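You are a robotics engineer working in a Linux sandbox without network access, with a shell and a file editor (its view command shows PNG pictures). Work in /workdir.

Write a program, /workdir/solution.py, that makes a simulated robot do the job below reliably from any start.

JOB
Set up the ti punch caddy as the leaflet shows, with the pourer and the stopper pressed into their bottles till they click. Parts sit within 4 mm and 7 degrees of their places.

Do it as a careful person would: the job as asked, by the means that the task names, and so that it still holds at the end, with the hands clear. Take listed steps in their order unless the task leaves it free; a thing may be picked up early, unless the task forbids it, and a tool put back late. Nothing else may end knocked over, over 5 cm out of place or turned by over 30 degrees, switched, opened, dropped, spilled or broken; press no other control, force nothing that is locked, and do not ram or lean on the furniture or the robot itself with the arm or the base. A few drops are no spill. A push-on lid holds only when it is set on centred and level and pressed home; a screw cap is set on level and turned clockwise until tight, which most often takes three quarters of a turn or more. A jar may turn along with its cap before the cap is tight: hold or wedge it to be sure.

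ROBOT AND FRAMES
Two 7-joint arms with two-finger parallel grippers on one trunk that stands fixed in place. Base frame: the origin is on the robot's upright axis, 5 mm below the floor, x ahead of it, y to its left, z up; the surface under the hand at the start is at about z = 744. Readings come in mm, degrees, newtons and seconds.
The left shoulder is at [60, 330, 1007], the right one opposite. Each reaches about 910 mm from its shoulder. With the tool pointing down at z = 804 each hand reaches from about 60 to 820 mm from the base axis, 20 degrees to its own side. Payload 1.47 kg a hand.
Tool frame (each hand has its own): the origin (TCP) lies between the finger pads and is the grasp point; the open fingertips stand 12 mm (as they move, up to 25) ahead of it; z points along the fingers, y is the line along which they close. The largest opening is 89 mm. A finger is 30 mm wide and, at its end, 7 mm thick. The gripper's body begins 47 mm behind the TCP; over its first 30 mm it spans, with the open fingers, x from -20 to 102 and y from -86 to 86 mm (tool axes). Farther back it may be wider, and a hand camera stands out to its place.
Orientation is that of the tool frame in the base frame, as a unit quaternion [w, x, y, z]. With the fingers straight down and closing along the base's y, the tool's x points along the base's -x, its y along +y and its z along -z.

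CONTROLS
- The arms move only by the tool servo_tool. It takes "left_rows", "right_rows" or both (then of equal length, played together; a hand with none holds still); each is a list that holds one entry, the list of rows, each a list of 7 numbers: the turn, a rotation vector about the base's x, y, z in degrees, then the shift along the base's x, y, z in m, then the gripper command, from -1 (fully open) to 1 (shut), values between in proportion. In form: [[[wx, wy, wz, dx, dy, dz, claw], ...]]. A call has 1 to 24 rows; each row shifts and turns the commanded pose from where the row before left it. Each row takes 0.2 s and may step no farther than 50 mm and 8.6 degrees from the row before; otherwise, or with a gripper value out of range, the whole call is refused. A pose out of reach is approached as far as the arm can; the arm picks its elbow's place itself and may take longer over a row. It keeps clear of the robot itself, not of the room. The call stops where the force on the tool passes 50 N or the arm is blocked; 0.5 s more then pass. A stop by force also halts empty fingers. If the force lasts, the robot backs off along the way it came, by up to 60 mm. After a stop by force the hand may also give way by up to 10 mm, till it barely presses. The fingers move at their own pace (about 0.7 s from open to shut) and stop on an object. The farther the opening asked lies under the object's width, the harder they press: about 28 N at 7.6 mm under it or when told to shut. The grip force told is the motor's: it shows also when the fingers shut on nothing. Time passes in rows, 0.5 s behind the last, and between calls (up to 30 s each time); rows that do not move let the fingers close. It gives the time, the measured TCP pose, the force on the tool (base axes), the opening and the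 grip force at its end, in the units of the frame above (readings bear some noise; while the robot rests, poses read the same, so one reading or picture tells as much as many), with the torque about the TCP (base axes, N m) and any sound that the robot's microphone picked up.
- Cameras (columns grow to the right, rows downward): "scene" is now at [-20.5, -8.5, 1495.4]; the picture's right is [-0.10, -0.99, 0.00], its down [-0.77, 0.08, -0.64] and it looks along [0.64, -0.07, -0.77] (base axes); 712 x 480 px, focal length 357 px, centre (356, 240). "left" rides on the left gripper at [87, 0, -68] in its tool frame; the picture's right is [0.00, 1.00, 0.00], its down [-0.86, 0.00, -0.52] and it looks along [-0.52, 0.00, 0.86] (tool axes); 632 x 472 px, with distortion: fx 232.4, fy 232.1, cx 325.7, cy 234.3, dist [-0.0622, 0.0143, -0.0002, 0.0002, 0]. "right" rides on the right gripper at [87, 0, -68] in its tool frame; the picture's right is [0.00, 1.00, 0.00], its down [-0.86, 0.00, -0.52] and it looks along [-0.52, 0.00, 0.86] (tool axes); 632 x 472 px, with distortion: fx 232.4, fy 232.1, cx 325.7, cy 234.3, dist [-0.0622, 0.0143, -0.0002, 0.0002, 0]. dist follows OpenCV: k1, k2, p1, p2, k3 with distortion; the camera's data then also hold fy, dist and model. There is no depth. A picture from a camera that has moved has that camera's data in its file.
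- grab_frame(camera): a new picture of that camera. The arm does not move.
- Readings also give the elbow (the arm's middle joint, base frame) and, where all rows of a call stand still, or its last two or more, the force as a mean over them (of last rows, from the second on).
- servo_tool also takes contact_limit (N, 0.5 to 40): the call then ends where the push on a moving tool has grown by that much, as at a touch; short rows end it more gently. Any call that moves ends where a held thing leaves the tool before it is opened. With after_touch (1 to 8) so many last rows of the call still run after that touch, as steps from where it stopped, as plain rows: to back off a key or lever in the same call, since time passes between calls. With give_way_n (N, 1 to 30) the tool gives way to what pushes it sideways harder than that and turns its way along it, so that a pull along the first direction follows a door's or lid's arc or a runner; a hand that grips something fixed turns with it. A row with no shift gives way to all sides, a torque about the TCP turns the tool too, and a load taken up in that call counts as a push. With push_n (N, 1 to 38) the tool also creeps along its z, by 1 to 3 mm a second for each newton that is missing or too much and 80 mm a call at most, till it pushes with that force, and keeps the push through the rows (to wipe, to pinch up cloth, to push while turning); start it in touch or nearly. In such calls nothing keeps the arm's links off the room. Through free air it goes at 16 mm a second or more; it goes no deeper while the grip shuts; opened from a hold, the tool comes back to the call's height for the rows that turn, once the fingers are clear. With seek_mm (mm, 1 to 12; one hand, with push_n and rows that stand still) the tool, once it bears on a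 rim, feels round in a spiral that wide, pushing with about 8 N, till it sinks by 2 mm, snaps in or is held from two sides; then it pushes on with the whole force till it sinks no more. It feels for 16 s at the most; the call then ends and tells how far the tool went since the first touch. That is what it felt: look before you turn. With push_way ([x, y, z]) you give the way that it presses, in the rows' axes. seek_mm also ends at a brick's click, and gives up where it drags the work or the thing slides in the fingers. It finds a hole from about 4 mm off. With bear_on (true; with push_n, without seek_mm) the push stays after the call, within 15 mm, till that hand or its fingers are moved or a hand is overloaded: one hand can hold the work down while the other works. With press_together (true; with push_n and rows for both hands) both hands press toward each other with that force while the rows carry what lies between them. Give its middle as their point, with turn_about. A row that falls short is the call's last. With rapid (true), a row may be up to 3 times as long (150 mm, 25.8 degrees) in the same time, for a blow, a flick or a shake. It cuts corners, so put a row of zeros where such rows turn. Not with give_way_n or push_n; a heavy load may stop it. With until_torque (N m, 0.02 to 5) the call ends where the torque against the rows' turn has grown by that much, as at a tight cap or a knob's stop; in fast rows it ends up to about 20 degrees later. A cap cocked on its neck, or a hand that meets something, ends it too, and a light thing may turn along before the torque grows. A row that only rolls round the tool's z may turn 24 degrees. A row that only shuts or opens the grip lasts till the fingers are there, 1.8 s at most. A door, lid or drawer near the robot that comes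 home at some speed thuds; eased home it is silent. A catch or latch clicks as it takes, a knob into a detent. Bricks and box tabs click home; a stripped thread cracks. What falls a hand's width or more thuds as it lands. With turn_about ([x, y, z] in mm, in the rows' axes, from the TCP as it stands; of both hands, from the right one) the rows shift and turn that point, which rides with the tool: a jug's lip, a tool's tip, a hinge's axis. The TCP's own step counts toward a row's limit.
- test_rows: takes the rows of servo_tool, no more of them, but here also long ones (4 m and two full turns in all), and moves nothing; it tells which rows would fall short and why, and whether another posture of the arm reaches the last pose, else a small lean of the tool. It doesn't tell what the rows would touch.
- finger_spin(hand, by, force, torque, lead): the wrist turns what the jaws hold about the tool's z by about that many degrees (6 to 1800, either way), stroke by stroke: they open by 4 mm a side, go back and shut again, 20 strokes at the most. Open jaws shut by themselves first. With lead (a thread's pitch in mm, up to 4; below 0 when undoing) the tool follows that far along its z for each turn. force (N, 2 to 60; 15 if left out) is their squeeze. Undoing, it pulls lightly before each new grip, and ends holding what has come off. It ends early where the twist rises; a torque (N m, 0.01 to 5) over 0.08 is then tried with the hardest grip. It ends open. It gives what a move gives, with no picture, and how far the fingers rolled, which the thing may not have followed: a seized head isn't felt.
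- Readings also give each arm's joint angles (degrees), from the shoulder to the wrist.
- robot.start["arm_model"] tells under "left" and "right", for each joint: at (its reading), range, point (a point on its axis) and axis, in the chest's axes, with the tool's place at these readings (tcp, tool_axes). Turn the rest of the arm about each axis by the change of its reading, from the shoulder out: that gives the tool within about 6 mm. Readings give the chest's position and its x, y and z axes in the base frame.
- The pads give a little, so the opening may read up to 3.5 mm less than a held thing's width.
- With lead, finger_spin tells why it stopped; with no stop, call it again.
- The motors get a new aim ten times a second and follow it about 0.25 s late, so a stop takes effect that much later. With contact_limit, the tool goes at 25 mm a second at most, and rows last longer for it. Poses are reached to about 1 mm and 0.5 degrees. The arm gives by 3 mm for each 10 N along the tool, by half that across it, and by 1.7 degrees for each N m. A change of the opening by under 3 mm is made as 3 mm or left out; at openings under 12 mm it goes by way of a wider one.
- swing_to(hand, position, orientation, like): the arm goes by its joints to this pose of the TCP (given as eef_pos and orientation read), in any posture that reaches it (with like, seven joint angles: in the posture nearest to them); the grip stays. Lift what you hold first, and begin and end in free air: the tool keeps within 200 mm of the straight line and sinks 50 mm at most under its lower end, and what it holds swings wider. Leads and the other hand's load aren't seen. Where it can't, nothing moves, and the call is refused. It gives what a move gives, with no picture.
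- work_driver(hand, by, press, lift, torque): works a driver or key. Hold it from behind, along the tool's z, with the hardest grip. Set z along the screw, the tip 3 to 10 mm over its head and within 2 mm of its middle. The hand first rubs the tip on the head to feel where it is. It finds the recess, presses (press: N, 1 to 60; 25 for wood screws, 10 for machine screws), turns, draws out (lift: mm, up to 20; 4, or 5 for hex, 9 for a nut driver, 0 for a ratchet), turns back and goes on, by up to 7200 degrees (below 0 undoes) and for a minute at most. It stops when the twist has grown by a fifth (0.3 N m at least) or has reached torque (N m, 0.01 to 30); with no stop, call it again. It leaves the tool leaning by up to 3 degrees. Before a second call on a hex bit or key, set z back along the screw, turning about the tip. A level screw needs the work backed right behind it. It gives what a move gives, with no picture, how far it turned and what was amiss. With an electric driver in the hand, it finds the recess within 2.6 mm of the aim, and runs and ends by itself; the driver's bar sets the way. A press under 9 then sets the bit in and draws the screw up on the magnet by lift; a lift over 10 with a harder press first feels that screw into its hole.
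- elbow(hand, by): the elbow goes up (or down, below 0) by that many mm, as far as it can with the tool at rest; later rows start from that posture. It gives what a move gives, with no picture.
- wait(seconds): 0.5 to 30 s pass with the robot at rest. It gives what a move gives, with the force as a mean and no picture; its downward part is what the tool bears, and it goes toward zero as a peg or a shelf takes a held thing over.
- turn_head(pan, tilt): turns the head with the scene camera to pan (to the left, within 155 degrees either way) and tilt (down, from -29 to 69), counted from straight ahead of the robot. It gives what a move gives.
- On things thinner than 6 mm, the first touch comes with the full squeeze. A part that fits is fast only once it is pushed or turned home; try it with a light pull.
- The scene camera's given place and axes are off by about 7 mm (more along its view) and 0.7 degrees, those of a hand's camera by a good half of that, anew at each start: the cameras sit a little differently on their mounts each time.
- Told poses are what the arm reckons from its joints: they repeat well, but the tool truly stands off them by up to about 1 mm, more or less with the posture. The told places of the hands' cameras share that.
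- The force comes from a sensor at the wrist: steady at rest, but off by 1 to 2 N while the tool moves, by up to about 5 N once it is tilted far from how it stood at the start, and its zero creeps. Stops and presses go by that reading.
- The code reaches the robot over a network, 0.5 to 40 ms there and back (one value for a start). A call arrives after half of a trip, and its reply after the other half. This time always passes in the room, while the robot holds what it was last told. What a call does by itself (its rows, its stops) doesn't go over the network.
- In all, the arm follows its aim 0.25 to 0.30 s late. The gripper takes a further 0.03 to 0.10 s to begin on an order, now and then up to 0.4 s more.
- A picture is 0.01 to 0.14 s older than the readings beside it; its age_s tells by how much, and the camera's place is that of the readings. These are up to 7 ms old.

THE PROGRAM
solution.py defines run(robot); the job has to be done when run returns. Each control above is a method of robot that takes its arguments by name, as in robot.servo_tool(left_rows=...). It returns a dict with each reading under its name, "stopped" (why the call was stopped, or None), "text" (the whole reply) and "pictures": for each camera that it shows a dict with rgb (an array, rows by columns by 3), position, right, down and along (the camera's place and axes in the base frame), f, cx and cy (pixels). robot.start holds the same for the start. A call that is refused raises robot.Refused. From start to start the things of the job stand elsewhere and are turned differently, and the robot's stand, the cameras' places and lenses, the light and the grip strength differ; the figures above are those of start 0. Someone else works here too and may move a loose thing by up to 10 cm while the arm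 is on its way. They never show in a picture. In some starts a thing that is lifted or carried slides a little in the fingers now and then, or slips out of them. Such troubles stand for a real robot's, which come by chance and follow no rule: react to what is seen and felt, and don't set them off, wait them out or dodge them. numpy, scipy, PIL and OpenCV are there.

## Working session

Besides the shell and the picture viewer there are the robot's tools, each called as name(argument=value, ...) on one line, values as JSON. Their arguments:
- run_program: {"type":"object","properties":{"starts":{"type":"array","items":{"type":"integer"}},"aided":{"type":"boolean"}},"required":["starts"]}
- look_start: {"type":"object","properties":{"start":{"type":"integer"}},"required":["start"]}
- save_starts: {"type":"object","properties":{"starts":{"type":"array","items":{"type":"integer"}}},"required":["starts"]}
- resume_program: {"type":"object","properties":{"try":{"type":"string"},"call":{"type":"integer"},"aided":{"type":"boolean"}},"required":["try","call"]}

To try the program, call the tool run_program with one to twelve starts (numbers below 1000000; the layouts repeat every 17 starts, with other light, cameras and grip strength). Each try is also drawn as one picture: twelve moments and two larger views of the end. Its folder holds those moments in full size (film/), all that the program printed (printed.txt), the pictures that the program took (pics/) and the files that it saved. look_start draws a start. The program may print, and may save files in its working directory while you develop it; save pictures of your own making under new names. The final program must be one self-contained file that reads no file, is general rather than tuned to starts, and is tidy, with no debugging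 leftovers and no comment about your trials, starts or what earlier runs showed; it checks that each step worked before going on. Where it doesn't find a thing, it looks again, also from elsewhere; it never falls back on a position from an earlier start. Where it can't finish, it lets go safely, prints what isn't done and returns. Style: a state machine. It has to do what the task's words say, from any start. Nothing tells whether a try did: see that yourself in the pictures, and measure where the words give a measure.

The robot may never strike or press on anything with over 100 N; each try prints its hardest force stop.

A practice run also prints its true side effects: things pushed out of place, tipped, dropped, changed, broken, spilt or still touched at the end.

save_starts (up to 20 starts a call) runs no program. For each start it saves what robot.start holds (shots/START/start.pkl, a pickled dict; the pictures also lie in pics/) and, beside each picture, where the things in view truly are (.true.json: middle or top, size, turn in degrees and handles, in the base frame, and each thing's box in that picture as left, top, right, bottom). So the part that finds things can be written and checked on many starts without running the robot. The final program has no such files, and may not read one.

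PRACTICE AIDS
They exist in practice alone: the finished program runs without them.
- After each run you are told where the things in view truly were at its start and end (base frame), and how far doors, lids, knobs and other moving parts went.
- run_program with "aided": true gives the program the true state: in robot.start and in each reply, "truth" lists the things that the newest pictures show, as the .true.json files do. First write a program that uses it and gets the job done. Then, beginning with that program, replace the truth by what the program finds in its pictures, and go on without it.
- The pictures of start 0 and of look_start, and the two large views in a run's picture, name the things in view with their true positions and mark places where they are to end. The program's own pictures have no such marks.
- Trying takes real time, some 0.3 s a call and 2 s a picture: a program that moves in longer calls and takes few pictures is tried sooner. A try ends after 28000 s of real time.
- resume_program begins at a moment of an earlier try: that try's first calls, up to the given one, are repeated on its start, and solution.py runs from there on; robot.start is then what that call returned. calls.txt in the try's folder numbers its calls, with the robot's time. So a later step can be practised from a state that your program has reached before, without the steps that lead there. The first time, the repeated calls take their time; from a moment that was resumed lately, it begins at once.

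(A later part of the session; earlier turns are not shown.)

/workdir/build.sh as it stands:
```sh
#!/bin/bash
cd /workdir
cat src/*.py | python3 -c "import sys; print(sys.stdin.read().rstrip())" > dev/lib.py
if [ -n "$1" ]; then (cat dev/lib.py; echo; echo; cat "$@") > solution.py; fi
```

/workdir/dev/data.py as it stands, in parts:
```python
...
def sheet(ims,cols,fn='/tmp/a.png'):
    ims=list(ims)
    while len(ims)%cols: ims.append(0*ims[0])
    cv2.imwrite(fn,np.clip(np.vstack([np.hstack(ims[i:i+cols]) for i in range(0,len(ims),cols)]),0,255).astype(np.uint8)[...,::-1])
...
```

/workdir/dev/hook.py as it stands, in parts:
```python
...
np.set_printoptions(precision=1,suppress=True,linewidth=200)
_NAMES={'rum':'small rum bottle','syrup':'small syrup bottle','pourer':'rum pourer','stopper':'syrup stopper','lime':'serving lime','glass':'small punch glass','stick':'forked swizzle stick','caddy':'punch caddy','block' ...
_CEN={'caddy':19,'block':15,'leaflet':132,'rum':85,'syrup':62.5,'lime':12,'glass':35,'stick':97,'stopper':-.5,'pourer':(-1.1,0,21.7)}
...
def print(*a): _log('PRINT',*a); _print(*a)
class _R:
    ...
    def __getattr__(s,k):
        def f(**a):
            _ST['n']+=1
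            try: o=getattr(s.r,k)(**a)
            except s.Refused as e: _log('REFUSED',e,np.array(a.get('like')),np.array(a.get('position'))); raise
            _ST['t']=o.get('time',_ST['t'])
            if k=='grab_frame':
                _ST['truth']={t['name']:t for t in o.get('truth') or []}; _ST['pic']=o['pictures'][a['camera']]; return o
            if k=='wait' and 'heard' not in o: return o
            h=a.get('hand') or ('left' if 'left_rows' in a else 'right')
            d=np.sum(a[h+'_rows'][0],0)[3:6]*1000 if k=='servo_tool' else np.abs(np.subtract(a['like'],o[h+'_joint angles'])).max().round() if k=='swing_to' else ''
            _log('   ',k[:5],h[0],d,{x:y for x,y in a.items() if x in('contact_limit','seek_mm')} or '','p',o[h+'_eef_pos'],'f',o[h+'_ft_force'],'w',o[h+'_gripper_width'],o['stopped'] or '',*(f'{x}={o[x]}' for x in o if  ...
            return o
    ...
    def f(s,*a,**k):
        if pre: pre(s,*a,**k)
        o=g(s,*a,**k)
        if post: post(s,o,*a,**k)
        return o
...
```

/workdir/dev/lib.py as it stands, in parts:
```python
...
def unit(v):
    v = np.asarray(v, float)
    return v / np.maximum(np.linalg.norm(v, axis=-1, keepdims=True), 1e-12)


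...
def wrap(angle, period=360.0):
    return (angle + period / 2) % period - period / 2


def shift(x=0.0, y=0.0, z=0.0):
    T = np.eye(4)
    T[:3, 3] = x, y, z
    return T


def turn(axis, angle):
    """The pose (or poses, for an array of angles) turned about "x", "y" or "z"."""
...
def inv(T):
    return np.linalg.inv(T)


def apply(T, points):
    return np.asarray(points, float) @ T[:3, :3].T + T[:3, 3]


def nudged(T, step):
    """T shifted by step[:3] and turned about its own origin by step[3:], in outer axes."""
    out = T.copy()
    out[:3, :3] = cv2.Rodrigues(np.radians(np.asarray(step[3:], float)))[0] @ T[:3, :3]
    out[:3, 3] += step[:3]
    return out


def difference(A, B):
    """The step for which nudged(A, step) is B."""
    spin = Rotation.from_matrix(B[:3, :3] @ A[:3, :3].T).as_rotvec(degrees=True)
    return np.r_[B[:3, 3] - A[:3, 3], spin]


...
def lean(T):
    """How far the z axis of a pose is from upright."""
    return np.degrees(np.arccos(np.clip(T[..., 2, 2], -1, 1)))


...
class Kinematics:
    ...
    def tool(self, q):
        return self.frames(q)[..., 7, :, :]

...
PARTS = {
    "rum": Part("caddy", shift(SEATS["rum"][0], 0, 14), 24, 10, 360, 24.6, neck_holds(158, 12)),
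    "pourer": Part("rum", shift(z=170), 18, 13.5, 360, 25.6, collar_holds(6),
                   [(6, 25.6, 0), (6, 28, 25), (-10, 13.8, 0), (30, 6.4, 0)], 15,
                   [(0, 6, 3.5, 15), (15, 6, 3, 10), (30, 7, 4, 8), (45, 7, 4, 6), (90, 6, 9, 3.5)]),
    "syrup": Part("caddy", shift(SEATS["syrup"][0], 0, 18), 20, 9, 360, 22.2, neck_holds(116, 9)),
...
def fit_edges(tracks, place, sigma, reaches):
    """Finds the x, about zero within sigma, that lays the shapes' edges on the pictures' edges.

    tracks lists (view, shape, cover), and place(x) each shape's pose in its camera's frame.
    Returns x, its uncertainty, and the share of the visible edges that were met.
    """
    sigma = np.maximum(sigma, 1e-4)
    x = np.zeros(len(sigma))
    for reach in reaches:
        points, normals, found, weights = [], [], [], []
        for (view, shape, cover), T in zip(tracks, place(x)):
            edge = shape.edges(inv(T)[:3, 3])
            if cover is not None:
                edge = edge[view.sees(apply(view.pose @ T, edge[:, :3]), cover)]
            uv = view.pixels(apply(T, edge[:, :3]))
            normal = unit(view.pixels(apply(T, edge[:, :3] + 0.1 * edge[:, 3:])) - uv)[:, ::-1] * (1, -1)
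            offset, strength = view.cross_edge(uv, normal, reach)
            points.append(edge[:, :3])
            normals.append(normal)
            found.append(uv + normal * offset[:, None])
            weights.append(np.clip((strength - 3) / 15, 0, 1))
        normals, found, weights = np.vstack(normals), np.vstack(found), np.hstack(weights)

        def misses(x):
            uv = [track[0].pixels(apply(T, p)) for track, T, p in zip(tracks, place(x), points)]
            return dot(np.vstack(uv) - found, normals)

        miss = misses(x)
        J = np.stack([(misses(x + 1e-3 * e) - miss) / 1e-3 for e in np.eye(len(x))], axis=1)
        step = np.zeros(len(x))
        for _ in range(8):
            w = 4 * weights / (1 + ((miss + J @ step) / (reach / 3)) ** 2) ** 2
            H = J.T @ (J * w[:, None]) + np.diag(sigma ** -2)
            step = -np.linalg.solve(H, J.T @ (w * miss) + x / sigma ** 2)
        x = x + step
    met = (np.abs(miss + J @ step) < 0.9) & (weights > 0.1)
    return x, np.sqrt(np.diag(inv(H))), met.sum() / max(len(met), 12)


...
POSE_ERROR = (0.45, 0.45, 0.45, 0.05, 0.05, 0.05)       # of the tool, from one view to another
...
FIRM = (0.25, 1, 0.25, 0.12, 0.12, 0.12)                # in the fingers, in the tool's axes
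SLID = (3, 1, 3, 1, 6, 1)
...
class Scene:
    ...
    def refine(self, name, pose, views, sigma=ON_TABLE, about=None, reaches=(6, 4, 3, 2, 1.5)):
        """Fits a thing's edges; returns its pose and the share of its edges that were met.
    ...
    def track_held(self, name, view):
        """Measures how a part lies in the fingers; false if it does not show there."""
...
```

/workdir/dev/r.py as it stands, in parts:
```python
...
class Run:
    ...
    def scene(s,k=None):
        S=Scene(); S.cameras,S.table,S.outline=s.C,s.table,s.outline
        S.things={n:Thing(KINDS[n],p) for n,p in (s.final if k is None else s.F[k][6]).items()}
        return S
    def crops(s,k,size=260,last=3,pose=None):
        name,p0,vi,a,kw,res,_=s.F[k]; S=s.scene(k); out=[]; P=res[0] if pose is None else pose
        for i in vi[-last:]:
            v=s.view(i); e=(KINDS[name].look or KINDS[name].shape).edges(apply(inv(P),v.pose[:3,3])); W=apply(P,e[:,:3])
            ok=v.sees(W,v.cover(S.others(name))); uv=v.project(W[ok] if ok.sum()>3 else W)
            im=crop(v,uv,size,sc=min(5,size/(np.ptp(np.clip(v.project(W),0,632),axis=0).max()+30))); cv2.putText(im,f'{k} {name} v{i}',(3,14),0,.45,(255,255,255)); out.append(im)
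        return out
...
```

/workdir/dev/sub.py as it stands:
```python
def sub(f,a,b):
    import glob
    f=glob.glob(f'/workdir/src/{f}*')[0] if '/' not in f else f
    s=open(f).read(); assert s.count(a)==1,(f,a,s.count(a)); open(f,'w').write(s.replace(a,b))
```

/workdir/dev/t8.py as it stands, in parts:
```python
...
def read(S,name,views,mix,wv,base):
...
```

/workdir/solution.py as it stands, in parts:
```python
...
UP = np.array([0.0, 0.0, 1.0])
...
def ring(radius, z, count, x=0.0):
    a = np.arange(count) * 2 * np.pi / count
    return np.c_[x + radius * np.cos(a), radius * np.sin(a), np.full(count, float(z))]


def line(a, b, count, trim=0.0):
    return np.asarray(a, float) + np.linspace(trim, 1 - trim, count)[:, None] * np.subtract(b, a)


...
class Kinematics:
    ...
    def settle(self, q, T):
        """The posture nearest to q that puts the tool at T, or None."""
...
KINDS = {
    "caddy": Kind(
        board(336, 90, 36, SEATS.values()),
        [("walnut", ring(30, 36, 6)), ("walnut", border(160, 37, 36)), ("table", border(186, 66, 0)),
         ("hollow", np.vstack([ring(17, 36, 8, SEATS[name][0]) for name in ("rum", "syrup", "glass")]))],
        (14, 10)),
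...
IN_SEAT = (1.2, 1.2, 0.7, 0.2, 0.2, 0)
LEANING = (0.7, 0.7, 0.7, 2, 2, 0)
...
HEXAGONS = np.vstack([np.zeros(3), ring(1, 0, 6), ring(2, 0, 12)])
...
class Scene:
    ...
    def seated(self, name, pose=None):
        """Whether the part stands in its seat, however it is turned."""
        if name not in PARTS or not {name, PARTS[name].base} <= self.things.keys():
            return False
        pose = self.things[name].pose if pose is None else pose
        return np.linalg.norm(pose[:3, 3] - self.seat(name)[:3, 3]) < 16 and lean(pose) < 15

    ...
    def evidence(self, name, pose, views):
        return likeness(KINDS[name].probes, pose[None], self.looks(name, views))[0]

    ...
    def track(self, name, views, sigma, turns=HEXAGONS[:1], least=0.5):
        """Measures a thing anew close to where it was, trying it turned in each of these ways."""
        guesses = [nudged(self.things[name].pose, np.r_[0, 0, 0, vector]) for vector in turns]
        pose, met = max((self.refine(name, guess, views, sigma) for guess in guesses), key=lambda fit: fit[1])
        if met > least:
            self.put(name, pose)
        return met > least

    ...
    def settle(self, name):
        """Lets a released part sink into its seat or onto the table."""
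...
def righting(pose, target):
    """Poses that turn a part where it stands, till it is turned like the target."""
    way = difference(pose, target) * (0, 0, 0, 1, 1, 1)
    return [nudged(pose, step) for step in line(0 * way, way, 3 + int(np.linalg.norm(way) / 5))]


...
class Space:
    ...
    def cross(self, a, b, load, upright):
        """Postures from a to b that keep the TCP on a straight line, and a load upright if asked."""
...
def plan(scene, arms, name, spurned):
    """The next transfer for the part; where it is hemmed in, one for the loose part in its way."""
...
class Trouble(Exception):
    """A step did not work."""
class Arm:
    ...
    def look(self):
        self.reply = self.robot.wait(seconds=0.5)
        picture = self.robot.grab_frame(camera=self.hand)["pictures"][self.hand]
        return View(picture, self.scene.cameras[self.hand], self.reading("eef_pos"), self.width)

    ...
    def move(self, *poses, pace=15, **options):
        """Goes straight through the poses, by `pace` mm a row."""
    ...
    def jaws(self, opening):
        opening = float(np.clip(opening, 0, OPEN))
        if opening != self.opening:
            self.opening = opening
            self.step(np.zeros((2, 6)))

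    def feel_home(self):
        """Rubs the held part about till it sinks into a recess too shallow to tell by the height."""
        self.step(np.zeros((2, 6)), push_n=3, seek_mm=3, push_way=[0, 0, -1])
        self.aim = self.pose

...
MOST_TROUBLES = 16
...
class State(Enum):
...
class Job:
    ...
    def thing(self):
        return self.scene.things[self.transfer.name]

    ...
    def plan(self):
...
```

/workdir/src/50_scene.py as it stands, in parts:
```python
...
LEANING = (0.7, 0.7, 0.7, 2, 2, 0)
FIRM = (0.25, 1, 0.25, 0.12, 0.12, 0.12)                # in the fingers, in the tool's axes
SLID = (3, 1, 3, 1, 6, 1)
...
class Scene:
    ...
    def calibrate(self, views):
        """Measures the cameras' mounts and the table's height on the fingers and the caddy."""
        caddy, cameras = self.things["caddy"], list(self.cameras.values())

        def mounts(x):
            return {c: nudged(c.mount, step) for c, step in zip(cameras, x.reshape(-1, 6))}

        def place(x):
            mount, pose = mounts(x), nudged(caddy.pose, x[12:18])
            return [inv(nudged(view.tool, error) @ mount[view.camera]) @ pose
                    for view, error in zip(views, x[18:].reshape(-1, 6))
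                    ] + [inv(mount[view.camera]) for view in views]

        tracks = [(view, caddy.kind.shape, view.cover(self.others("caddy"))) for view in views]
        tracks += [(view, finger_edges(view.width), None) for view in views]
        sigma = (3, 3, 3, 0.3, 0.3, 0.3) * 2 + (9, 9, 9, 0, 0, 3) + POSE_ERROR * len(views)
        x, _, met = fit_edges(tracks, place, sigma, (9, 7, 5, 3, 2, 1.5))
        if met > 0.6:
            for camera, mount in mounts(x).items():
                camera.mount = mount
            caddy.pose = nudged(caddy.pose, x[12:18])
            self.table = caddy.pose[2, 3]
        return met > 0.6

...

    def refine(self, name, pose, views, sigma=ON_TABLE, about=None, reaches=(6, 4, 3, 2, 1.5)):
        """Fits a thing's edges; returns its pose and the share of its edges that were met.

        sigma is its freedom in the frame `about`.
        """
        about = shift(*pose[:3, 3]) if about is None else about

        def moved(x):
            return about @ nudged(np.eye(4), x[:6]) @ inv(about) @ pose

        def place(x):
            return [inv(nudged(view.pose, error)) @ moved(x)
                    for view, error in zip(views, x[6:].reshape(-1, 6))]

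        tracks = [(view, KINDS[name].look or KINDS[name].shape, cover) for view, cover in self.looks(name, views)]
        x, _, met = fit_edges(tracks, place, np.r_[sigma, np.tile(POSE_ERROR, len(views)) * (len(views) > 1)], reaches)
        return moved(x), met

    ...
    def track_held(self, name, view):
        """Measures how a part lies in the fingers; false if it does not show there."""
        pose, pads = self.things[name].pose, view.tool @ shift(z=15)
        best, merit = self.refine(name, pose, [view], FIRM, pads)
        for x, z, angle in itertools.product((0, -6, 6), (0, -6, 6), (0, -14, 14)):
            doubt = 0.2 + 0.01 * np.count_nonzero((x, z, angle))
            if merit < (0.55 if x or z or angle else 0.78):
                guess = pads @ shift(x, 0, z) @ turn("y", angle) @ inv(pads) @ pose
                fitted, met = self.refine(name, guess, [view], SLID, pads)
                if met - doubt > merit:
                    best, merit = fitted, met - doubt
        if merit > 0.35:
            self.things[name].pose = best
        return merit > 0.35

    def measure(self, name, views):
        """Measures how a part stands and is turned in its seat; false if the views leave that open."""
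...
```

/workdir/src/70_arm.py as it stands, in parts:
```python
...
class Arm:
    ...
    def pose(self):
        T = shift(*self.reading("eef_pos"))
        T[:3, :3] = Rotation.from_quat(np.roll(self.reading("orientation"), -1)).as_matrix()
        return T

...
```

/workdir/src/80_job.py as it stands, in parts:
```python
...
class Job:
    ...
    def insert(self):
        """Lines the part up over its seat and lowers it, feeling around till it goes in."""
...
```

```bash
cd /workdir && ls runs | tail -8; ls runs/$(ls runs | tail -1); ./L 9 "^\[[0-9 s]*\] INSERT stick" 400 | grep -vE " fit " | head -40 | cut -c1-150; cat dev/r.py
```

```text
021_start9
022_start11
022_start13
022_start4
022_start5
022_start8
022_start9
023_start5
calls.txt
film
film.png
log.pkl
log.txt
printed.txt
solution.py
[265 345s] INSERT stick
[268 347s] servo r [-0.2 -0.5 -8.5] p [724.8 -210.6 912.6] f [-0.1 -0.5 1.8] w 7.2 
[269 351s] servo r [ -0. 0. -39.5] c3 p [724.4 -211.0 875.5] f [-0.1 -0.7 2.1] w 7.2 TOUCH
[269 351s] RELEASE stick
[270 352s] servo r [0. 0. 0.] p [724.4 -211.0 875.4] f [-0.3 -0.7 1.7] w 22.8 
[271 353s] servo r [-13.6 6.4 -0. ] p [710.7 -204.7 875.6] f [-0.1 -0.6 1.6] w 22.8 
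[272 354s] servo r [-36.4 16.8 0.3] p [674.9 -187.6 876.3] f [-0.3 -0.7 1.9] w 22.8 
[272 354s] INSPECT stick
[275 357s] swing r 0.0 p [659.2 -206.5 910.0] f [-0.2 -0.5 1.2] w 22.8 
[276 358s] swing r 1.0 p [652.9 -212.9 920.9] f [-0.1 -0.1 1.2] w 22.8 
[278 359s] PLAN stick
[278 359s] plan stick right cost 1.3 w 7 17/61 > 11/60 [ 739.5 -217.5 751.1] [ 741.8 -218.7 750.6]
[278 359s] REACH stick
[279 362s] servo r [0. 0. 0.] p [652.9 -212.9 920.9] f [-0.2 0.1 1.4] w 22.8 
[280 364s] swing r 1.0 p [674.5 -244.2 929.6] f [-0.6 0.5 1.0] w 22.8 
[282 365s] GRASP stick
[283 366s] servo r [16.5 4.2 -8.4] p [691.1 -239.6 921.4] f [-0.3 0.2 1.2] w 22.8 
[284 368s] servo r [ 29.2 8.7 -17.2] c4 p [720.2 -231.2 904.9] f [-0.3 0.2 1.3] w 22.8 
[285 369s] servo r [0. 0. 0.] p [720.2 -231.1 904.8] f [-0.4 0.5 1.2] w 7.2 
[285 369s] ADJUST stick
[286 371s] servo r [-0.9 9.5 1.1] p [718.5 -221.5 906.0] f [-0.3 0.1 1.2] w 7.2 
[286 371s] RELEASE stick
[287 372s] servo r [0. 0. 0.] p [718.5 -221.6 906.0] f [-0.3 0.0 1.2] w 23.2 
[288 373s] servo r [-13.6 -2.2 8.3] p [705.3 -223.8 914.6] f [-0.3 0.2 1.2] w 23.2 
[289 374s] servo r [-34.5 -6.2 21.1] p [670.2 -230.4 934.7] f [-0.8 0.3 1.2] w 23.2 
[289 374s] INSPECT stick
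[292 377s] swing r 0.0 p [670.5 -230.3 973.9] f [-0.3 0.2 1.2] w 23.2 
[293 378s] swing r 1.0 p [676.4 -185.1 973.7] f [-0.7 0.4 0.4] w 23.2 
[294 379s] swing r 1.0 p [679.6 -162.0 921.7] f [-0.2 0.4 1.2] w 23.2 
[296 380s] PLAN stick
[296 380s] plan stick right cost 1.0 w 7 14/59 > 15/60 [ 740.2 -218.3 750.7] [ 741.8 -218.7 750.6]
[296 380s] REACH stick
[297 382s] servo r [0. 0. 0.] p [679.5 -162.4 921.4] f [-0.5 0.1 1.2] w 23.2 
[298 383s] swing r 5.0 p [678.7 -185.6 972.0] f [-0.6 -0.6 1.0] w 23.2 
[299 384s] swing r 1.0 p [677.7 -231.8 971.8] f [-0.6 0.0 1.1] w 23.2 
[300 385s] swing r 1.0 p [677.5 -231.3 932.8] f [-0.1 0.1 1.2] w 23.2 
[302 386s] GRASP stick
[303 387s] servo r [ 16.2 3.8 -10. ] p [693.8 -227.1 922.3] f [-0.6 0.2 1.3] w 23.2 
[304 390s] servo r [ 29. 7.4 -18.2] c4 p [723.1 -220.0 904.1] f [-0.7 -0.1 0.9] w 23.2 
[305 391s] servo r [0. 0. 0.] p [723.1 -220.0 904.1] f [-0.7 0.0 1.2] w 7.2 
from data import *
from PIL import Image
class Run:
    def __init__(s,tag):
        s.d=sorted(glob.glob(f'/workdir/runs/*{tag}' if '_' in tag else f'/workdir/runs/*_start{tag}'))[-1]
        s.V,s.F,s.M,s.table,s.outline,s.final,s.replies=pickle.load(open(s.d+'/log.pkl','rb'))
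        s.files=[f for f in sorted(glob.glob(s.d+'/pics/*.png'),key=lambda f:int(f.split('/')[-1].split('_')[0])) if '/000_' not in f and 'scene' not in f]
        s.C={h:Camera() for h in HANDS}
        for h in HANDS: s.C[h].mount=s.M[h]
    @lru_cache(None)
    def view(s,i):
        h,p,pos,w,truth,n=s.V[i]; p=dict(p,rgb=np.array(Image.open(s.files[i]).convert('RGB')))
        v=View(p,s.C[h],pos,w); v.truth=truth; v.index=i; return v
    def scene(s,k=None):
        S=Scene(); S.cameras,S.table,S.outline=s.C,s.table,s.outline
        S.things={n:Thing(KINDS[n],p) for n,p in (s.final if k is None else s.F[k][6]).items()}
        return S
    def crops(s,k,size=260,last=3,pose=None):
        name,p0,vi,a,kw,res,_=s.F[k]; S=s.scene(k); out=[]; P=res[0] if pose is None else pose
        for i in vi[-last:]:
            v=s.view(i); e=(KINDS[name].look or KINDS[name].shape).edges(apply(inv(P),v.pose[:3,3])); W=apply(P,e[:,:3])
            ok=v.sees(W,v.cover(S.others(name))); uv=v.project(W[ok] if ok.sum()>3 else W)
            im=crop(v,uv,size,sc=min(5,size/(np.ptp(np.clip(v.project(W),0,632),axis=0).max()+30))); cv2.putText(im,f'{k} {name} v{i}',(3,14),0,.45,(255,255,255)); out.append(im)
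        return out
if __name__=='__main__':
    ims=[]
    for a in sys.argv[1:]:
        tag,ks=a.split(':'); R=Run(tag)
        for k in ks.split(','): ims+=[R.view(int(k[1:])).image] if k[0]=='v' else R.crops(int(k))
    sheet(ims,min(len(ims),5 if ims[0].shape[0]<400 else 2))
```

```bash
cd /workdir && ./build.sh && cat > dev/s9.py <<'EOF'
from r import *
np.set_printoptions(precision=1,suppress=True)
for tag in sys.argv[1:]:
    R=Run(tag); cad=None; last=None
    for i,v in enumerate(R.V):
        T=v[4]; cad=T.get('punch caddy',cad); s=T.get('forked swizzle stick')
        if s and cad:
            d=apply(turn('z',-cad['yaw']),np.subtract(s['centre'],cad['centre']))-(144.2,0,0)
            if np.abs(d[:2]).max()<20:
                o=f"{d} tilt {s['tilt']} yaw {wrap(s['yaw']-cad['yaw'],72):.0f}"
                if o!=last: print(tag,i,o)
                last=o
    print(cad, s)
EOF
cd dev && python3 s9.py 022_start4 022_start8 022_start9 022_start13 022_start5 | cut -c1-400
```

```text
022_start4 79 [  0.6   0.3 130. ] tilt 0 yaw -1
022_start4 80 [ 2.1  3.2 86. ] tilt 2 yaw -1
022_start4 83 [ 2.3 -1.9 86. ] tilt 2 yaw 0
022_start4 86 [ 0.8  1.3 86. ] tilt 1 yaw 0
{'name': 'punch caddy', 'centre': [737.0, 133.0, 751.0], 'size': [336.0, 90.0, 38.0], 'yaw': -81.0, 'tilt': 0, 'foot_top_z': [732.0, 770.0]} {'name': 'forked swizzle stick', 'centre': [761.0, -10.0, 837.0], 'size': [30.0, 31.0, 194.0], 'yaw': -9.0, 'tilt': 1, 'foot_top_z': [740.0, 934.0]}
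022_start8 76 [  1.5  -0.8 130. ] tilt 1 yaw 3
022_start8 87 [  1.3  -1.8 130. ] tilt 0 yaw 0
022_start8 88 [ 3.3 -2.1 86. ] tilt 2 yaw 0
{'name': 'punch caddy', 'centre': [740.0, 158.0, 762.0], 'size': [336.0, 90.0, 38.0], 'yaw': 99.0, 'tilt': 0, 'foot_top_z': [743.0, 781.0]} {'name': 'forked swizzle stick', 'centre': [719.0, 304.0, 848.0], 'size': [30.0, 31.0, 194.0], 'yaw': 27.0, 'tilt': 2, 'foot_top_z': [750.0, 945.0]}
022_start9 47 [  0.7   1.7 131. ] tilt 0 yaw 6
022_start9 48 [ 4.8  1.2 86. ] tilt 3 yaw 4
022_start9 51 [-1.3  1.4 86. ] tilt 2 yaw 0
022_start9 54 [-2.1 -0.7 86. ] tilt 3 yaw 0
022_start9 57 [ 0.9 -0.3 86. ] tilt 0 yaw 1
{'name': 'punch caddy', 'centre': [759.0, -75.0, 762.0], 'size': [336.0, 90.0, 38.0], 'yaw': -97.0, 'tilt': 0, 'foot_top_z': [743.0, 781.0]} {'name': 'forked swizzle stick', 'centre': [741.0, -219.0, 848.0], 'size': [30.0, 31.0, 194.0], 'yaw': -24.0, 'tilt': 0, 'foot_top_z': [751.0, 945.0]}
022_start13 50 [  0.9   3.1 130. ] tilt 1 yaw 1
022_start13 51 [-0.8 -1.  86. ] tilt 2 yaw -3
022_start13 54 [ 0.2 -0.9 86. ] tilt 2 yaw 0
022_start13 57 [ 1.   2.1 86. ] tilt 1 yaw 2
{'name': 'punch caddy', 'centre': [730.0, 247.0, 757.0], 'size': [336.0, 90.0, 38.0], 'yaw': -94.0, 'tilt': 0, 'foot_top_z': [738.0, 776.0]} {'name': 'forked swizzle stick', 'centre': [722.0, 102.0, 843.0], 'size': [30.0, 31.0, 194.0], 'yaw': -20.0, 'tilt': 1, 'foot_top_z': [746.0, 940.0]}
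022_start5 58 [ -0.7   0.5 131. ] tilt 1 yaw 35
022_start5 59 [ 4.4 -0.1 85. ] tilt 3 yaw 35
022_start5 75 [-1.3 -3.6 85. ] tilt 3 yaw -20
022_start5 91 [ 0.1  2.6 85. ] tilt 2 yaw -4
022_start5 94 [-0.6 -0.5 85. ] tilt 0 yaw 1
{'name': 'punch caddy', 'centre': [741.0, 46.0, 765.0], 'size': [336.0, 90.0, 38.0], 'yaw': -95.0, 'tilt': 0, 'foot_top_z': [746.0, 784.0]} {'name': 'forked swizzle stick', 'centre': [728.0, -97.0, 850.0], 'size': [30.0, 31.0, 194.0], 'yaw': 122.0, 'tilt': 0, 'foot_top_z': [753.0, 947.0]}
```

```bash
cd /workdir && cd dev && python3 h1.py 022 | cut -c1-200; cd .. && cat > /tmp/e2.py <<'EOF'
import sys; sys.path.insert(0,'dev')
from sub import sub
sub('50','''        about = shift(*pose[:3, 3]) if about is None else about

        def moved(x):''','''        about = shift(*pose[:3, 3]) if about is None else about
        sights = [np.r_[unit((about - view.pose)[:3, 3]), 0, 0, 0] for view in views]
        errors = np.r_[np.multiply(POSE_ERROR, len(views) > 1), RANGE_ERROR]

        def moved(x):''')
sub('50','''            return [inv(nudged(view.pose, error)) @ moved(x)
                    for view, error in zip(views, x[6:].reshape(-1, 6))]
''','''            return [inv(nudged(view.pose, error[:6] + error[6] * sight)) @ moved(x)
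                    for view, sight, error in zip(views, sights, x[6:].reshape(-1, 7))]
''')
sub('50','''np.r_[sigma, np.tile(POSE_ERROR, len(views)) * (len(views) > 1)], reaches)''','''np.r_[sigma, np.tile(errors, len(views))], reaches)''')
sub('50','''ON_TABLE = (8''','''RANGE_ERROR = 1.5                                       # of a thing's distance, as its size tells it
ON_TABLE = (8''')
sub('50','''SLID = (3, 1, 3, 1, 6, 1)
''','''SLID = (3, 1, 3, 1, 6, 1)
SUNK = (0.6, 0.6, 3, 0.2, 0.2, 0.2)
''')
sub('50','''        for x, z, angle in itertools.product((0, -6, 6), (0, -6, 6), (0, -14, 14)):
            doubt = 0.2 + 0.01 * np.count_nonzero((x, z, angle))
            if merit < (0.55 if x or z or angle else 0.78):
                guess = pads @ shift(x, 0, z) @ turn("y", angle) @ inv(pads) @ pose
                fitted, met = self.refine(name, guess, [view], SLID, pads)
                if met - doubt > merit:
                    best, merit = fitted, met - doubt
''','''        slides = [(shift(z=-drop), SUNK, shift(*pads[:3, 3]), 0.14) for drop in range(3, 28, 5)]
        slides += [(pads @ shift(x, 0, z) @ turn("y", angle) @ inv(pads), SLID, pads, 0.24 + 0.03 * any((x, z, angle)))
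                   for x, z, angle in itertools.product((0, -6, 6), (0, -6, 6), (0, -14, 14))]
        for slide, sigma, about, doubt in slides:
            if merit < 0.9 - doubt:
                fitted, met = self.refine(name, slide @ pose, [view], sigma, about)
                if met - doubt > merit:
                    best, merit = fitted, met - doubt
''')
EOF
python3 /tmp/e2.py && ./build.sh && cd dev && python3 h1.py 022 | cut -c1-200
```

```text
022_start13 75 lime v42 [-0.3  0.2  0.5  0.   0. ] [ 0.1  0.9 -0.5  6.7  0. ] True 0.7
022_start13 85 stick v49 [ 0.2 -0.6  0.7 86.6 87. ] [-1.2 -0.2  3.8 87.6 87. ] True 0.42
022_start13 87 stick v50 [-3.2  0.7  1.   0.1  1. ] [-3.2  0.9  0.8  0.1  1. ] True 0.84
022_start4 27 rum v9 [ 1.1 -1.3 10.3  0.2  1. ] [ 0.1  0.2 -1.4  1.   1. ] True 0.21
022_start4 109 stopper v45 [ 2.   1.5 -0.5  0.2  0. ] [ 0.6  0.4 -1.4  3.2  0. ] True 0.23
022_start4 124 glass v54 [-1.4  0.3 11.9  0.   0. ] [-1.4  0.3 11.9  0.   0. ] False 0.06
022_start4 177 glass v74 [ 0.  -0.7 -1.1  0.   1. ] [-1.8 -1.3 -3.3  3.3  1. ] True 0.49
022_start4 181 glass v75 [-0.8 -0.9 -2.9  0.2  3. ] [-0.6 -0.7 -3.   0.2  3. ] True 0.81
022_start5 105 stick v57 [ 0.8  0.8  2.9 86.5 87. ] [ 0.7  0.7  2.8 86.5 87. ] True 0.37
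022_start8 126 lime v67 [ 0.5  1.1 -0.1  0.   0. ] [-0.7  0.9 -3.3  3.1  0. ] True 0.4
022_start8 128 lime v68 [-0.1  1.9 -3.4  0.2  3. ] [-0.3  1.5 -3.5  0.2  3. ] True 0.6
022_start8 140 stick v76 [-2.4 -0.8  0.7  0.1  1. ] [-4.4 -2.6  1.   0.9  1. ] True 0.56
022_start9 76 lime v39 [-0.   0.5  5.6  0.2  5. ] [-0.2  0.9  0.5  4.8  5. ] True 0.0
rum 12 [0.5 0.6 0.7 0.2 0.2 0.4]
pourer 14 [0.5 0.6 1.2 0.5 0.6 1.4]
syrup 12 [0.3 0.7 0.5 0.5 0.5 0.7]
stopper 14 [0.8 0.7 0.8 0.9 0.8 1. ]
lime 12 [0.4 1.  1.2 0.3 0.9 1.2]
glass 12 [0.4 0.6 0.9 0.5 0.3 1.1]
stick 12 [1.  0.6 0.8 0.9 0.6 0.8]
022_start13 75 lime v42 [-0.3  0.2  0.5  0.   0. ] [ 0.1  0.7 -0.4  6.6  0. ] True 0.7
022_start13 85 stick v49 [ 0.2 -0.6  0.7 86.6 87. ] [-0.8  0.1  3.6 87.7 87. ] True 0.42
022_start13 87 stick v50 [-3.2  0.7  1.   0.1  1. ] [-3.1  0.9  1.   0.1  1. ] True 0.84
022_start4 27 rum v9 [ 1.1 -1.3 10.3  0.2  1. ] [ 0.4 -1.1 -0.8  0.5  1. ] True 0.21
022_start4 109 stopper v45 [ 2.   1.5 -0.5  0.2  0. ] [ 1.6  1.2 -3.1  0.2  0. ] True 0.23
022_start4 124 glass v54 [-1.4  0.3 11.9  0.   0. ] [-1.  -0.6 -4.1  0.   0. ] True 0.06
022_start4 181 glass v75 [-0.8 -0.9 -2.9  0.2  3. ] [-0.6 -0.7 -3.   0.2  3. ] True 0.81
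022_start5 105 stick v57 [ 0.8  0.8  2.9 86.5 87. ] [ 0.7  0.7  2.8 86.5 87. ] True 0.37
022_start8 128 lime v68 [-0.1  1.9 -3.4  0.2  3. ] [ 0.1  1.7 -3.5  0.2  3. ] True 0.6
022_start9 76 lime v39 [-0.   0.5  5.6  0.2  5. ] [ 0.1  1.4 -0.4  0.2  5. ] True 0.0
rum 12 [0.5 0.6 0.7 0.3 0.4 0.6]
pourer 14 [0.5 0.6 1.2 0.5 0.5 1.5]
syrup 12 [0.3 0.7 0.5 0.5 0.5 0.6]
stopper 14 [0.8 0.7 0.8 0.8 0.8 0.8]
lime 12 [0.4 1.  1.2 0.2 0.8 1.1]
glass 12 [0.4 0.6 0.9 0.5 0.4 1. ]
stick 12 [1.  0.6 0.8 0.9 0.7 0.8]
```

```bash
cd /workdir/dev && cat > h2.py <<'EOF'
from r import *
np.set_printoptions(precision=1,suppress=True)
ims=[]
for a in sys.argv[1:]:
    tag,k=a.split(':'); k=int(k); R=Run(tag); f=R.F[k]; S=R.scene(k); v=R.view(f[2][0])
    pads=v.tool@shift(z=15); P,m=S.refine(f[0],f[1],[v],FIRM,pads); print(a,f[0],'FIRM',m,difference(f[1],P))
    ims+=R.crops(k,size=420,pose=P); S.track_held(f[0],v); ims+=R.crops(k,size=420,pose=S.things[f[0]].pose)
sheet(ims,4)
EOF
python3 h2.py 022_start13:75 022_start13:85 022_start5:105 022_start4:124
```

```text
022_start13:75 lime FIRM 0.6086956521739131 [-0.2 -0.1 -0.2  0.   0.  -0. ]
022_start13:85 stick FIRM 0.4077669902912621 [ 0.3 -0.3  0.1 -0.   0.   0. ]
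022_start5:105 stick FIRM 0.3684210526315789 [-0.3 -0.4 -0.1 -0.   0.  -0.2]
022_start4:124 glass FIRM 0.038461538461538464 [-0.  -0.2 -0.   0.  -0.   0. ]
```

View /tmp/a.png

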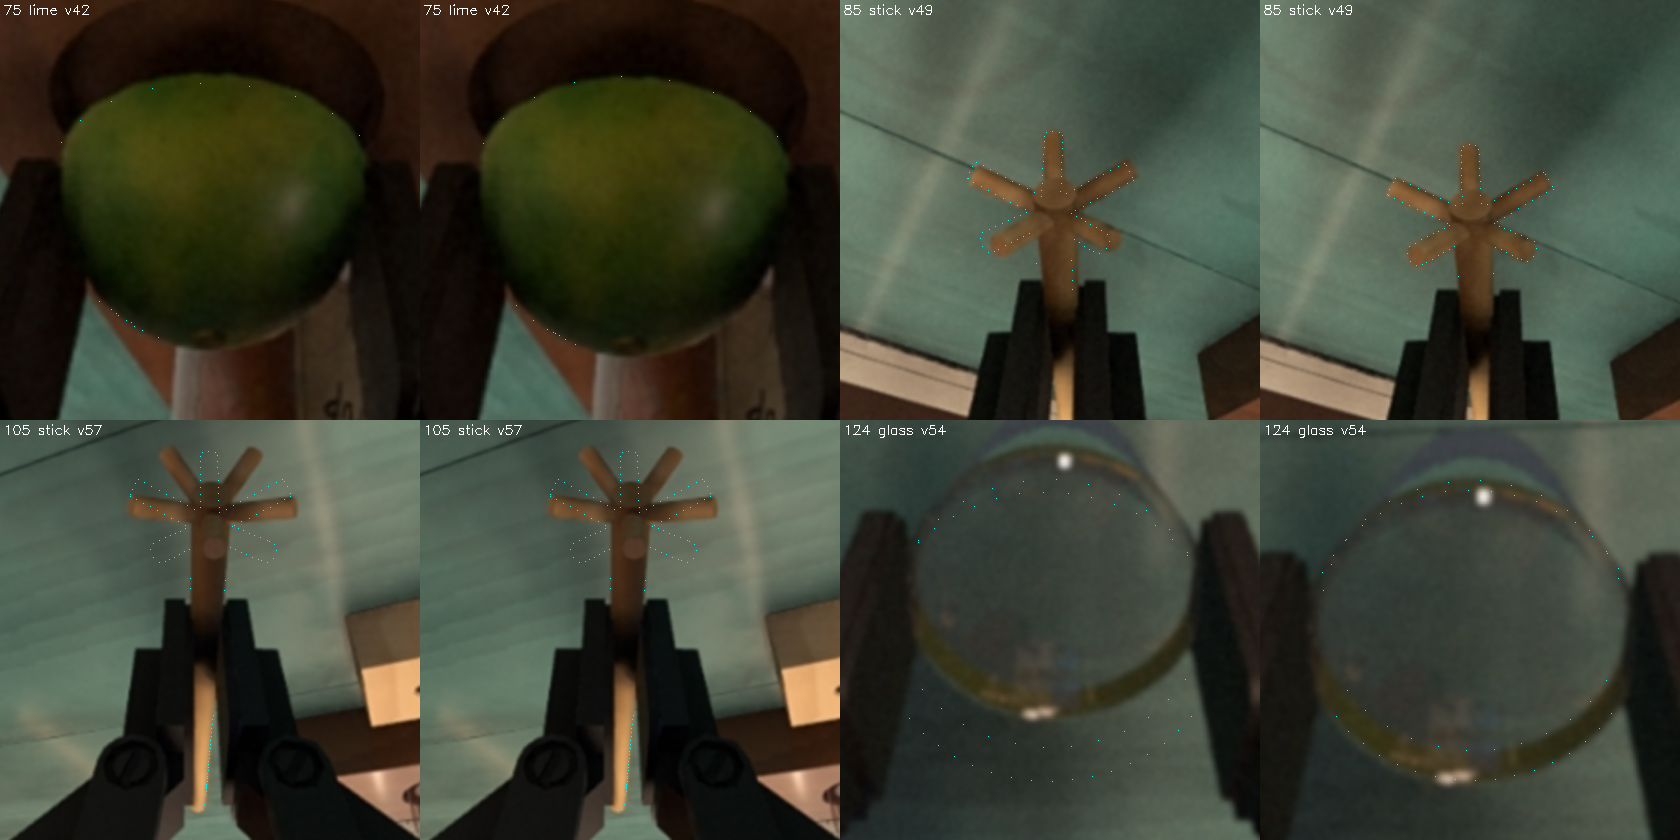

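```bash
cd /workdir && cat > /tmp/e3.py <<'EOF'
import sys; sys.path.insert(0,'dev')
from sub import sub
sub('50','''sigma=ON_TABLE, about=None, reaches=(6, 4, 3, 2, 1.5)):''','''sigma=ON_TABLE, about=None, roll=0, reaches=(6, 4, 3, 2, 1.5)):''')
sub('50','''        sigma is its freedom in the frame `about`.''','''        sigma is its freedom in the frame `about`, and roll that around its own axis.''')
sub('50','''            return about @ nudged(np.eye(4), x[:6]) @ inv(about) @ pose
''','''            return about @ nudged(np.eye(4), x[:6]) @ inv(about) @ pose @ turn("z", x[6])
''')
sub('50','''zip(views, sights, x[6:].reshape(-1, 7))''','''zip(views, sights, x[7:].reshape(-1, 7))''')
sub('50','''np.r_[sigma, np.tile(errors, len(views))]''','''np.r_[sigma, roll, np.tile(errors, len(views))]''')
s=open('src/50_scene.py').read()
a=s.index('        pose, pads = self.things[name].pose, view.tool @ shift(z=15)'); b=s.index('        if merit > 0.35:')
s=s[:a]+'''        pose, pads = self.things[name].pose, view.tool @ shift(z=15)
        roll = 3 * (lean(pose) > 45 and bool(PARTS[name].period))
        guesses = [(pose @ turn("z", angle), FIRM, pads, abs(angle) / 300)
                   for angle in ((0, -14, 14, -28, 28) if roll else (0,))]
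        guesses += [(shift(z=-drop) @ pose, SUNK, shift(*pads[:3, 3]), 0.14) for drop in range(3, 28, 5)]
        guesses += [(pads @ shift(x, 0, z) @ turn("y", angle) @ inv(pads) @ pose, SLID, pads, 0.3)
                    for x, z, angle in itertools.product((0, -6, 6), (0, -6, 6), (0, -14, 14))]
        best, merit = pose, 0
        for guess, sigma, about, doubt in guesses:
            if merit < 0.88 - doubt:
                fitted, met = self.refine(name, guess, [view], sigma, about, roll)
                if met - doubt > merit + 0.02:
                    best, merit = fitted, met - doubt
'''+s[b:]
open('src/50_scene.py','w').write(s)
sub('40','''        points, normals, found, weights = [], [], [], []''','''        points, normals, found, weights, near = [], [], [], [], []''')
sub('40','''            weights.append(np.clip((strength - 3) / 15, 0, 1))
''','''            weights.append(np.clip((strength - 3) / 15, 0, 1))
            near.append(np.maximum(0.9, 0.5 * view.focal[0] / apply(T, edge[:, :3])[:, 2]))
''')
sub('40','''(np.abs(miss + J @ step) < 0.9)''','''(np.abs(miss + J @ step) < np.hstack(near))''')
sub('40','''    Returns x, its uncertainty, and the share of the visible edges that were met.''','''    Returns x and the share of the visible edges that were met.''')
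sub('40','''    return x, np.sqrt(np.diag(inv(H))), met.sum() / max(len(met), 12)''','''    return x, met.sum() / max(len(met), 12)''')
s=open('src/50_scene.py').read().replace('x, _, met = fit_edges','x, met = fit_edges'); open('src/50_scene.py','w').write(s)
sub('50','FIRM = (0.25, 1, 0.25, 0.12, 0.12, 0.12)  ','FIRM = (0.29, 1, 0.29, 0.12, 0.12, 0.12)  ')
EOF
python3 /tmp/e3.py && ./build.sh && cd dev && python3 h1.py 022 | cut -c1-200
```

```text
022_start13 87 stick v50 [-3.2  0.7  1.   0.1  1. ] [-3.1  0.9  1.   0.1  1. ] True 0.84
022_start4 27 rum v9 [ 1.1 -1.3 10.3  0.2  1. ] [ 0.4 -1.1 -0.8  0.5  1. ] True 0.21
022_start4 109 stopper v45 [ 2.   1.5 -0.5  0.2  0. ] [ 1.6  1.2 -3.1  0.2  0. ] True 0.23
022_start4 124 glass v54 [-1.4  0.3 11.9  0.   0. ] [-0.7 -0.4 -3.4  0.   0. ] True 0.06
022_start4 181 glass v75 [-0.8 -0.9 -2.9  0.2  3. ] [-0.6 -0.7 -3.   0.2  3. ] True 0.81
022_start5 105 stick v57 [ 0.8  0.8  2.9 86.5 87. ] [ 0.7  0.7  2.8 86.5 87. ] True 0.37
022_start8 128 lime v68 [-0.1  1.9 -3.4  0.2  3. ] [ 0.1  1.7 -3.6  0.2  3. ] True 0.6
022_start9 76 lime v39 [-0.   0.5  5.6  0.2  5. ] [ 0.1  1.4 -0.4  0.2  5. ] True 0.0
rum 12 [0.5 0.6 0.7 0.3 0.4 0.6]
pourer 14 [0.5 0.6 1.2 0.5 0.5 1.3]
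syrup 12 [0.3 0.7 0.5 0.5 0.5 0.6]
stopper 14 [0.8 0.7 0.8 0.8 0.8 0.8]
lime 12 [0.4 1.  1.2 0.2 0.7 1.1]
glass 12 [0.4 0.6 0.9 0.5 0.4 1. ]
stick 12 [1.  0.6 0.8 0.8 0.7 0.8]
```

```bash
cd /workdir && cat > /tmp/e4.py <<'EOF'
import sys; sys.path.insert(0,'dev')
from sub import sub
# scene
sub('50','FIRM = (0.29, 1, 0.29, 0.12, 0.12, 0.12)  ','FIRM = (0.3, 1, 0.3, 0.12, 0.12, 0.12)    ')
sub('50','''HEXAGONS = np.vstack([np.zeros(3), ring(1, 0, 6), ring(2, 0, 12)])
''','''HEXAGONS = np.vstack([np.zeros(3), ring(1, 0, 6), ring(2, 0, 12), ring(3, 0, 18)])
GOOD_TURN, GOOD_LEAN = 3.5, 1.8                         # of a part in its seat
''')
sub('80','''GOOD_TURN = 3.5
GOOD_LEAN = 1.8
''','')
sub('50','''        return (self.track(name, views, IN_SEAT, least=0.7)
                or KINDS[name].tall and self.track(name, views, LEANING, 2.7 * HEXAGONS, least=0.6)
                or self.track(name, views, IN_SEAT))
''','''        if not KINDS[name].tall:
            return self.track(name, views, IN_SEAT)
        return (self.track(name, views, IN_SEAT, least=0.75)
                or self.track(name, views, LEANING, 2.7 * HEXAGONS[:19], least=0.45))
''')
sub('50','''        if met > 0.75 or (met > 0.5 and self.evidence(name, fitted, views) > 0.3):
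''','''        if met > 0.75 or (met > 0.38 and met * self.evidence(name, fitted, views) > 0.2):
''')
sub('60','''def righting(pose, target):
    """Poses that turn a part where it stands, till it is turned like the target."""
    way = difference(pose, target) * (0, 0, 0, 1, 1, 1)
    return [nudged(pose, step) for step in line(0 * way, way, 3 + int(np.linalg.norm(way) / 5))]
''','''def righting(part, pose, target):
    """Poses that turn a part about the middle of its seat, till it stands like the target."""
    way, pivot = difference(pose, target) * (0, 0, 0, 1, 1, 1), shift(z=part.depth / 2)
    return [nudged(pose @ pivot, step) @ inv(pivot)
            for step in line(0 * way, way, 3 + int(np.linalg.norm(way) / 5))]
''')
sub('60','righting(self.pose, transfer.target)]','righting(self.part, self.pose, transfer.target)]')
sub('60','''            righting = unit(np.cross(axis, UP)) * np.degrees(np.arccos(np.clip(axis[2], -1, 1)))
            fixed = self.kin.settle(q, nudged(T, np.r_[position - T[:3, 3], righting]))''','''            tilt = unit(np.cross(axis, UP)) * np.degrees(np.arccos(np.clip(axis[2], -1, 1)))
            fixed = self.kin.settle(q, nudged(T, np.r_[position - T[:3, 3], tilt]))''')
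sub('35','''                  [(tilt, 68, 16, 15) for tilt in range(0, 61, 15)]),''','''                  [(tilt, 68, 16, 15) for tilt in range(0, 61, 15)] + [(75, 54, 14, 15), (90, 50, 14, 15)]),''')
# job
sub('80','''        poses = righting(self.thing.pose, self.transfer.target)''','''        poses = righting(PARTS[self.name], self.thing.pose, self.transfer.target)''')
sub('80','''        arm.jaws(transfer.width - 12)
''','''        arm.jaws(0)
''')
sub('80','''        return State.ADJUST if self.scene.seated(transfer.name) else State.LIFT
''','''        if self.scene.seated(transfer.name):
            return State.ADJUST
        along_pads = difference(np.eye(4), inv(arm.pose) @ take) * (1, 0, 1, 0, 1, 0)
        self.thing.pose = arm.pose @ nudged(np.eye(4), along_pads) @ inv(transfer.grasp)
        return State.LIFT
''')
sub('80','''                    if part.depth < part.entered:
                        self.arm.feel_home()
''','''                    if part.depth < part.entered:
                        self.arm.feel_home()
''')
sub('70','''        self.step(np.zeros((2, 6)), push_n=3, seek_mm=3, push_way=[0, 0, -1])
        self.aim = self.pose
''','''        start = self.pose
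        self.step(np.zeros((2, 6)), push_n=3, seek_mm=3, push_way=[0, 0, -1])
        self.aim = self.pose
        self.move(shift(*(start - self.pose)[:2, 3] / 2, 0.5) @ self.pose)
''')
sub('80','''        self.placed, self.pressed, self.spurned = set(), set(), []
        self.visits, self.troubles = Counter(), 0

    def run(self):
        while self.state is not State.DONE and self.troubles < MOST_TROUBLES + 4:
''','''        self.placed, self.pressed = set(), set()
        self.spurned = []               # tool poses at which a grasp has failed
        self.doubts = {}                # by step, what had to be passed over
        self.visits, self.failures = Counter(), Counter()

    def run(self):
        while self.state is not State.DONE and self.failures.total() < MOST_TROUBLES + 4:
''')
sub('80','''                self.state, self.troubles = State.RECOVER, self.troubles + 1
        print(f"Not done: {', '.join(self.undone)}." if self.undone else "The caddy is set up.")
''','''                self.failures[self.state, self.name] += 1
                self.state = State.RECOVER
        lacking = [*self.doubts.values(), *(f"the {name} is not set" for name in self.undone)]
        print(f"Not done: {'; '.join(lacking)}." if lacking else "The caddy is set up.")
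''')
sub('80','''        return State.SURVEY if self.troubles < MOST_TROUBLES else State.FINISH''','''        return State.SURVEY if self.failures.total() < MOST_TROUBLES else State.FINISH''')
sub('80','''        arm, way_back, self.way_back = self.arm, self.way_back, None
''','''        arm, way_back, self.way_back = self.arm, self.way_back, None
        self.placed -= {self.name, "pourer"}        # a survey would not show that these have turned
''')
sub('80','''    @property
    def tries(self):
        """How often the present state has been entered for the present part."""
        return self.visits[self.state, self.name]
''','''    @property
    def failed(self):
        """How often the present state has gone wrong for the present part."""
        return self.failures[self.state, self.name]
''')
sub('80','''        transfer = plan(self.scene, self.arms, self.name, self.spurned) if self.tries <= 12 else None
        if transfer:
            self.transfer = transfer
            return State.REACH
        if self.scene.seated(self.name):
            print(f"The {self.name} is in its seat, but may be turned or lean there.")
            self.placed.add(self.name)
            return State.CHOOSE
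        print(f"No way found to set the {self.name}.")
        return State.FINISH
''','''        name, seated = self.name, self.scene.seated(self.name)
        spent = self.visits[State.PLAN, name] > 20 or (seated and self.visits[State.ADJUST, name] > 6)
        transfer = None if spent else plan(self.scene, self.arms, name, self.spurned)
        if transfer:
            self.transfer = transfer
            return State.REACH
        if seated:
            return self.accept(self.placed, f"the {name} may be turned or lean in its seat")
        if self.failed < 2:
            raise Trouble(f"no way found to set the {name}")
        return State.FINISH
''')
sub('80','''    def rise(self):
        """Takes both''','''    def accept(self, done, doubt=None):
        """Ticks off the present part among those placed or those pressed."""
        done[self.name] = doubt
        return State.CHOOSE

    def rise(self):
        """Takes both''')
sub('80','''        self.placed, self.pressed = set(), set()
''','''        self.placed, self.pressed = {}, {}      # by part, any doubt that is left about that step
''')
sub('80','''        self.doubts = {}                # by step, what had to be passed over
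''','')
sub('80','''        lacking = [*self.doubts.values(), *(f"the {name} is not set" for name in self.undone)]
''','''        lacking = [doubt for done in (self.placed, self.pressed) for doubt in done.values() if doubt]
        lacking += [f"the {name} is not set" for name in self.undone]
''')
sub('80','''        self.placed -= {self.name, "pourer"}        # a survey would not show that these have turned
''','''        for name in (self.name, "pourer"):      # a survey would not show that these have turned
            self.placed.pop(name, None)
''')
sub('80','''            self.placed = {name for name in self.placed if name not in missing and scene.seated(name)}
''','''            for name in PARTS:
                if name in missing or not scene.seated(name):
                    self.placed.pop(name, None)
                if not scene.seated(name):
                    self.pressed.pop(name, None)
''')
sub('80','''        name, scene = self.name, self.scene
        views = [self.arm.look()]
''','''        name, scene = self.name, self.scene
        if self.failed > 1:
            return self.accept(self.placed, f"the {name} could not be measured in its seat")
        views = [self.arm.look()]
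''')
sub('80','''        self.placed.add(name)
        return State.CHOOSE
''','''        return self.accept(self.placed)
''')
sub('80','''        name, scene = self.name, self.scene
        arm, posture, touch''','''        name, scene = self.name, self.scene
        if self.failed > 2:
            return self.accept(self.pressed, f"the {name} was not heard to click")
        arm, posture, touch''')
sub('80','''            self.pressed.add(name)
''','''            self.accept(self.pressed)
''')
EOF
python3 /tmp/e4.py && python3 --version && ./build.sh dev/hook.py && sed -i "s/            if k=='wait' and 'heard' not in o: return o/            if k=='test_rows': _log('   test',o['text'][:150].replace('\\\\n',' ')); return o\n            if k=='wait' and 'heard' not in o: return o/" dev/hook.py && ./build.sh dev/hook.py && grep -n "test_rows" solution.py && python3 -c "import ast;ast.parse(open('solution.py').read())"
```

```text
Python 3.13.15
1418:        return "every row is in reach" in self.robot.test_rows(**self.rows(steps))["text"]
1861:            if k=='test_rows': _log('   test',o['text'][:150].replace('\n',' ')); return o
```

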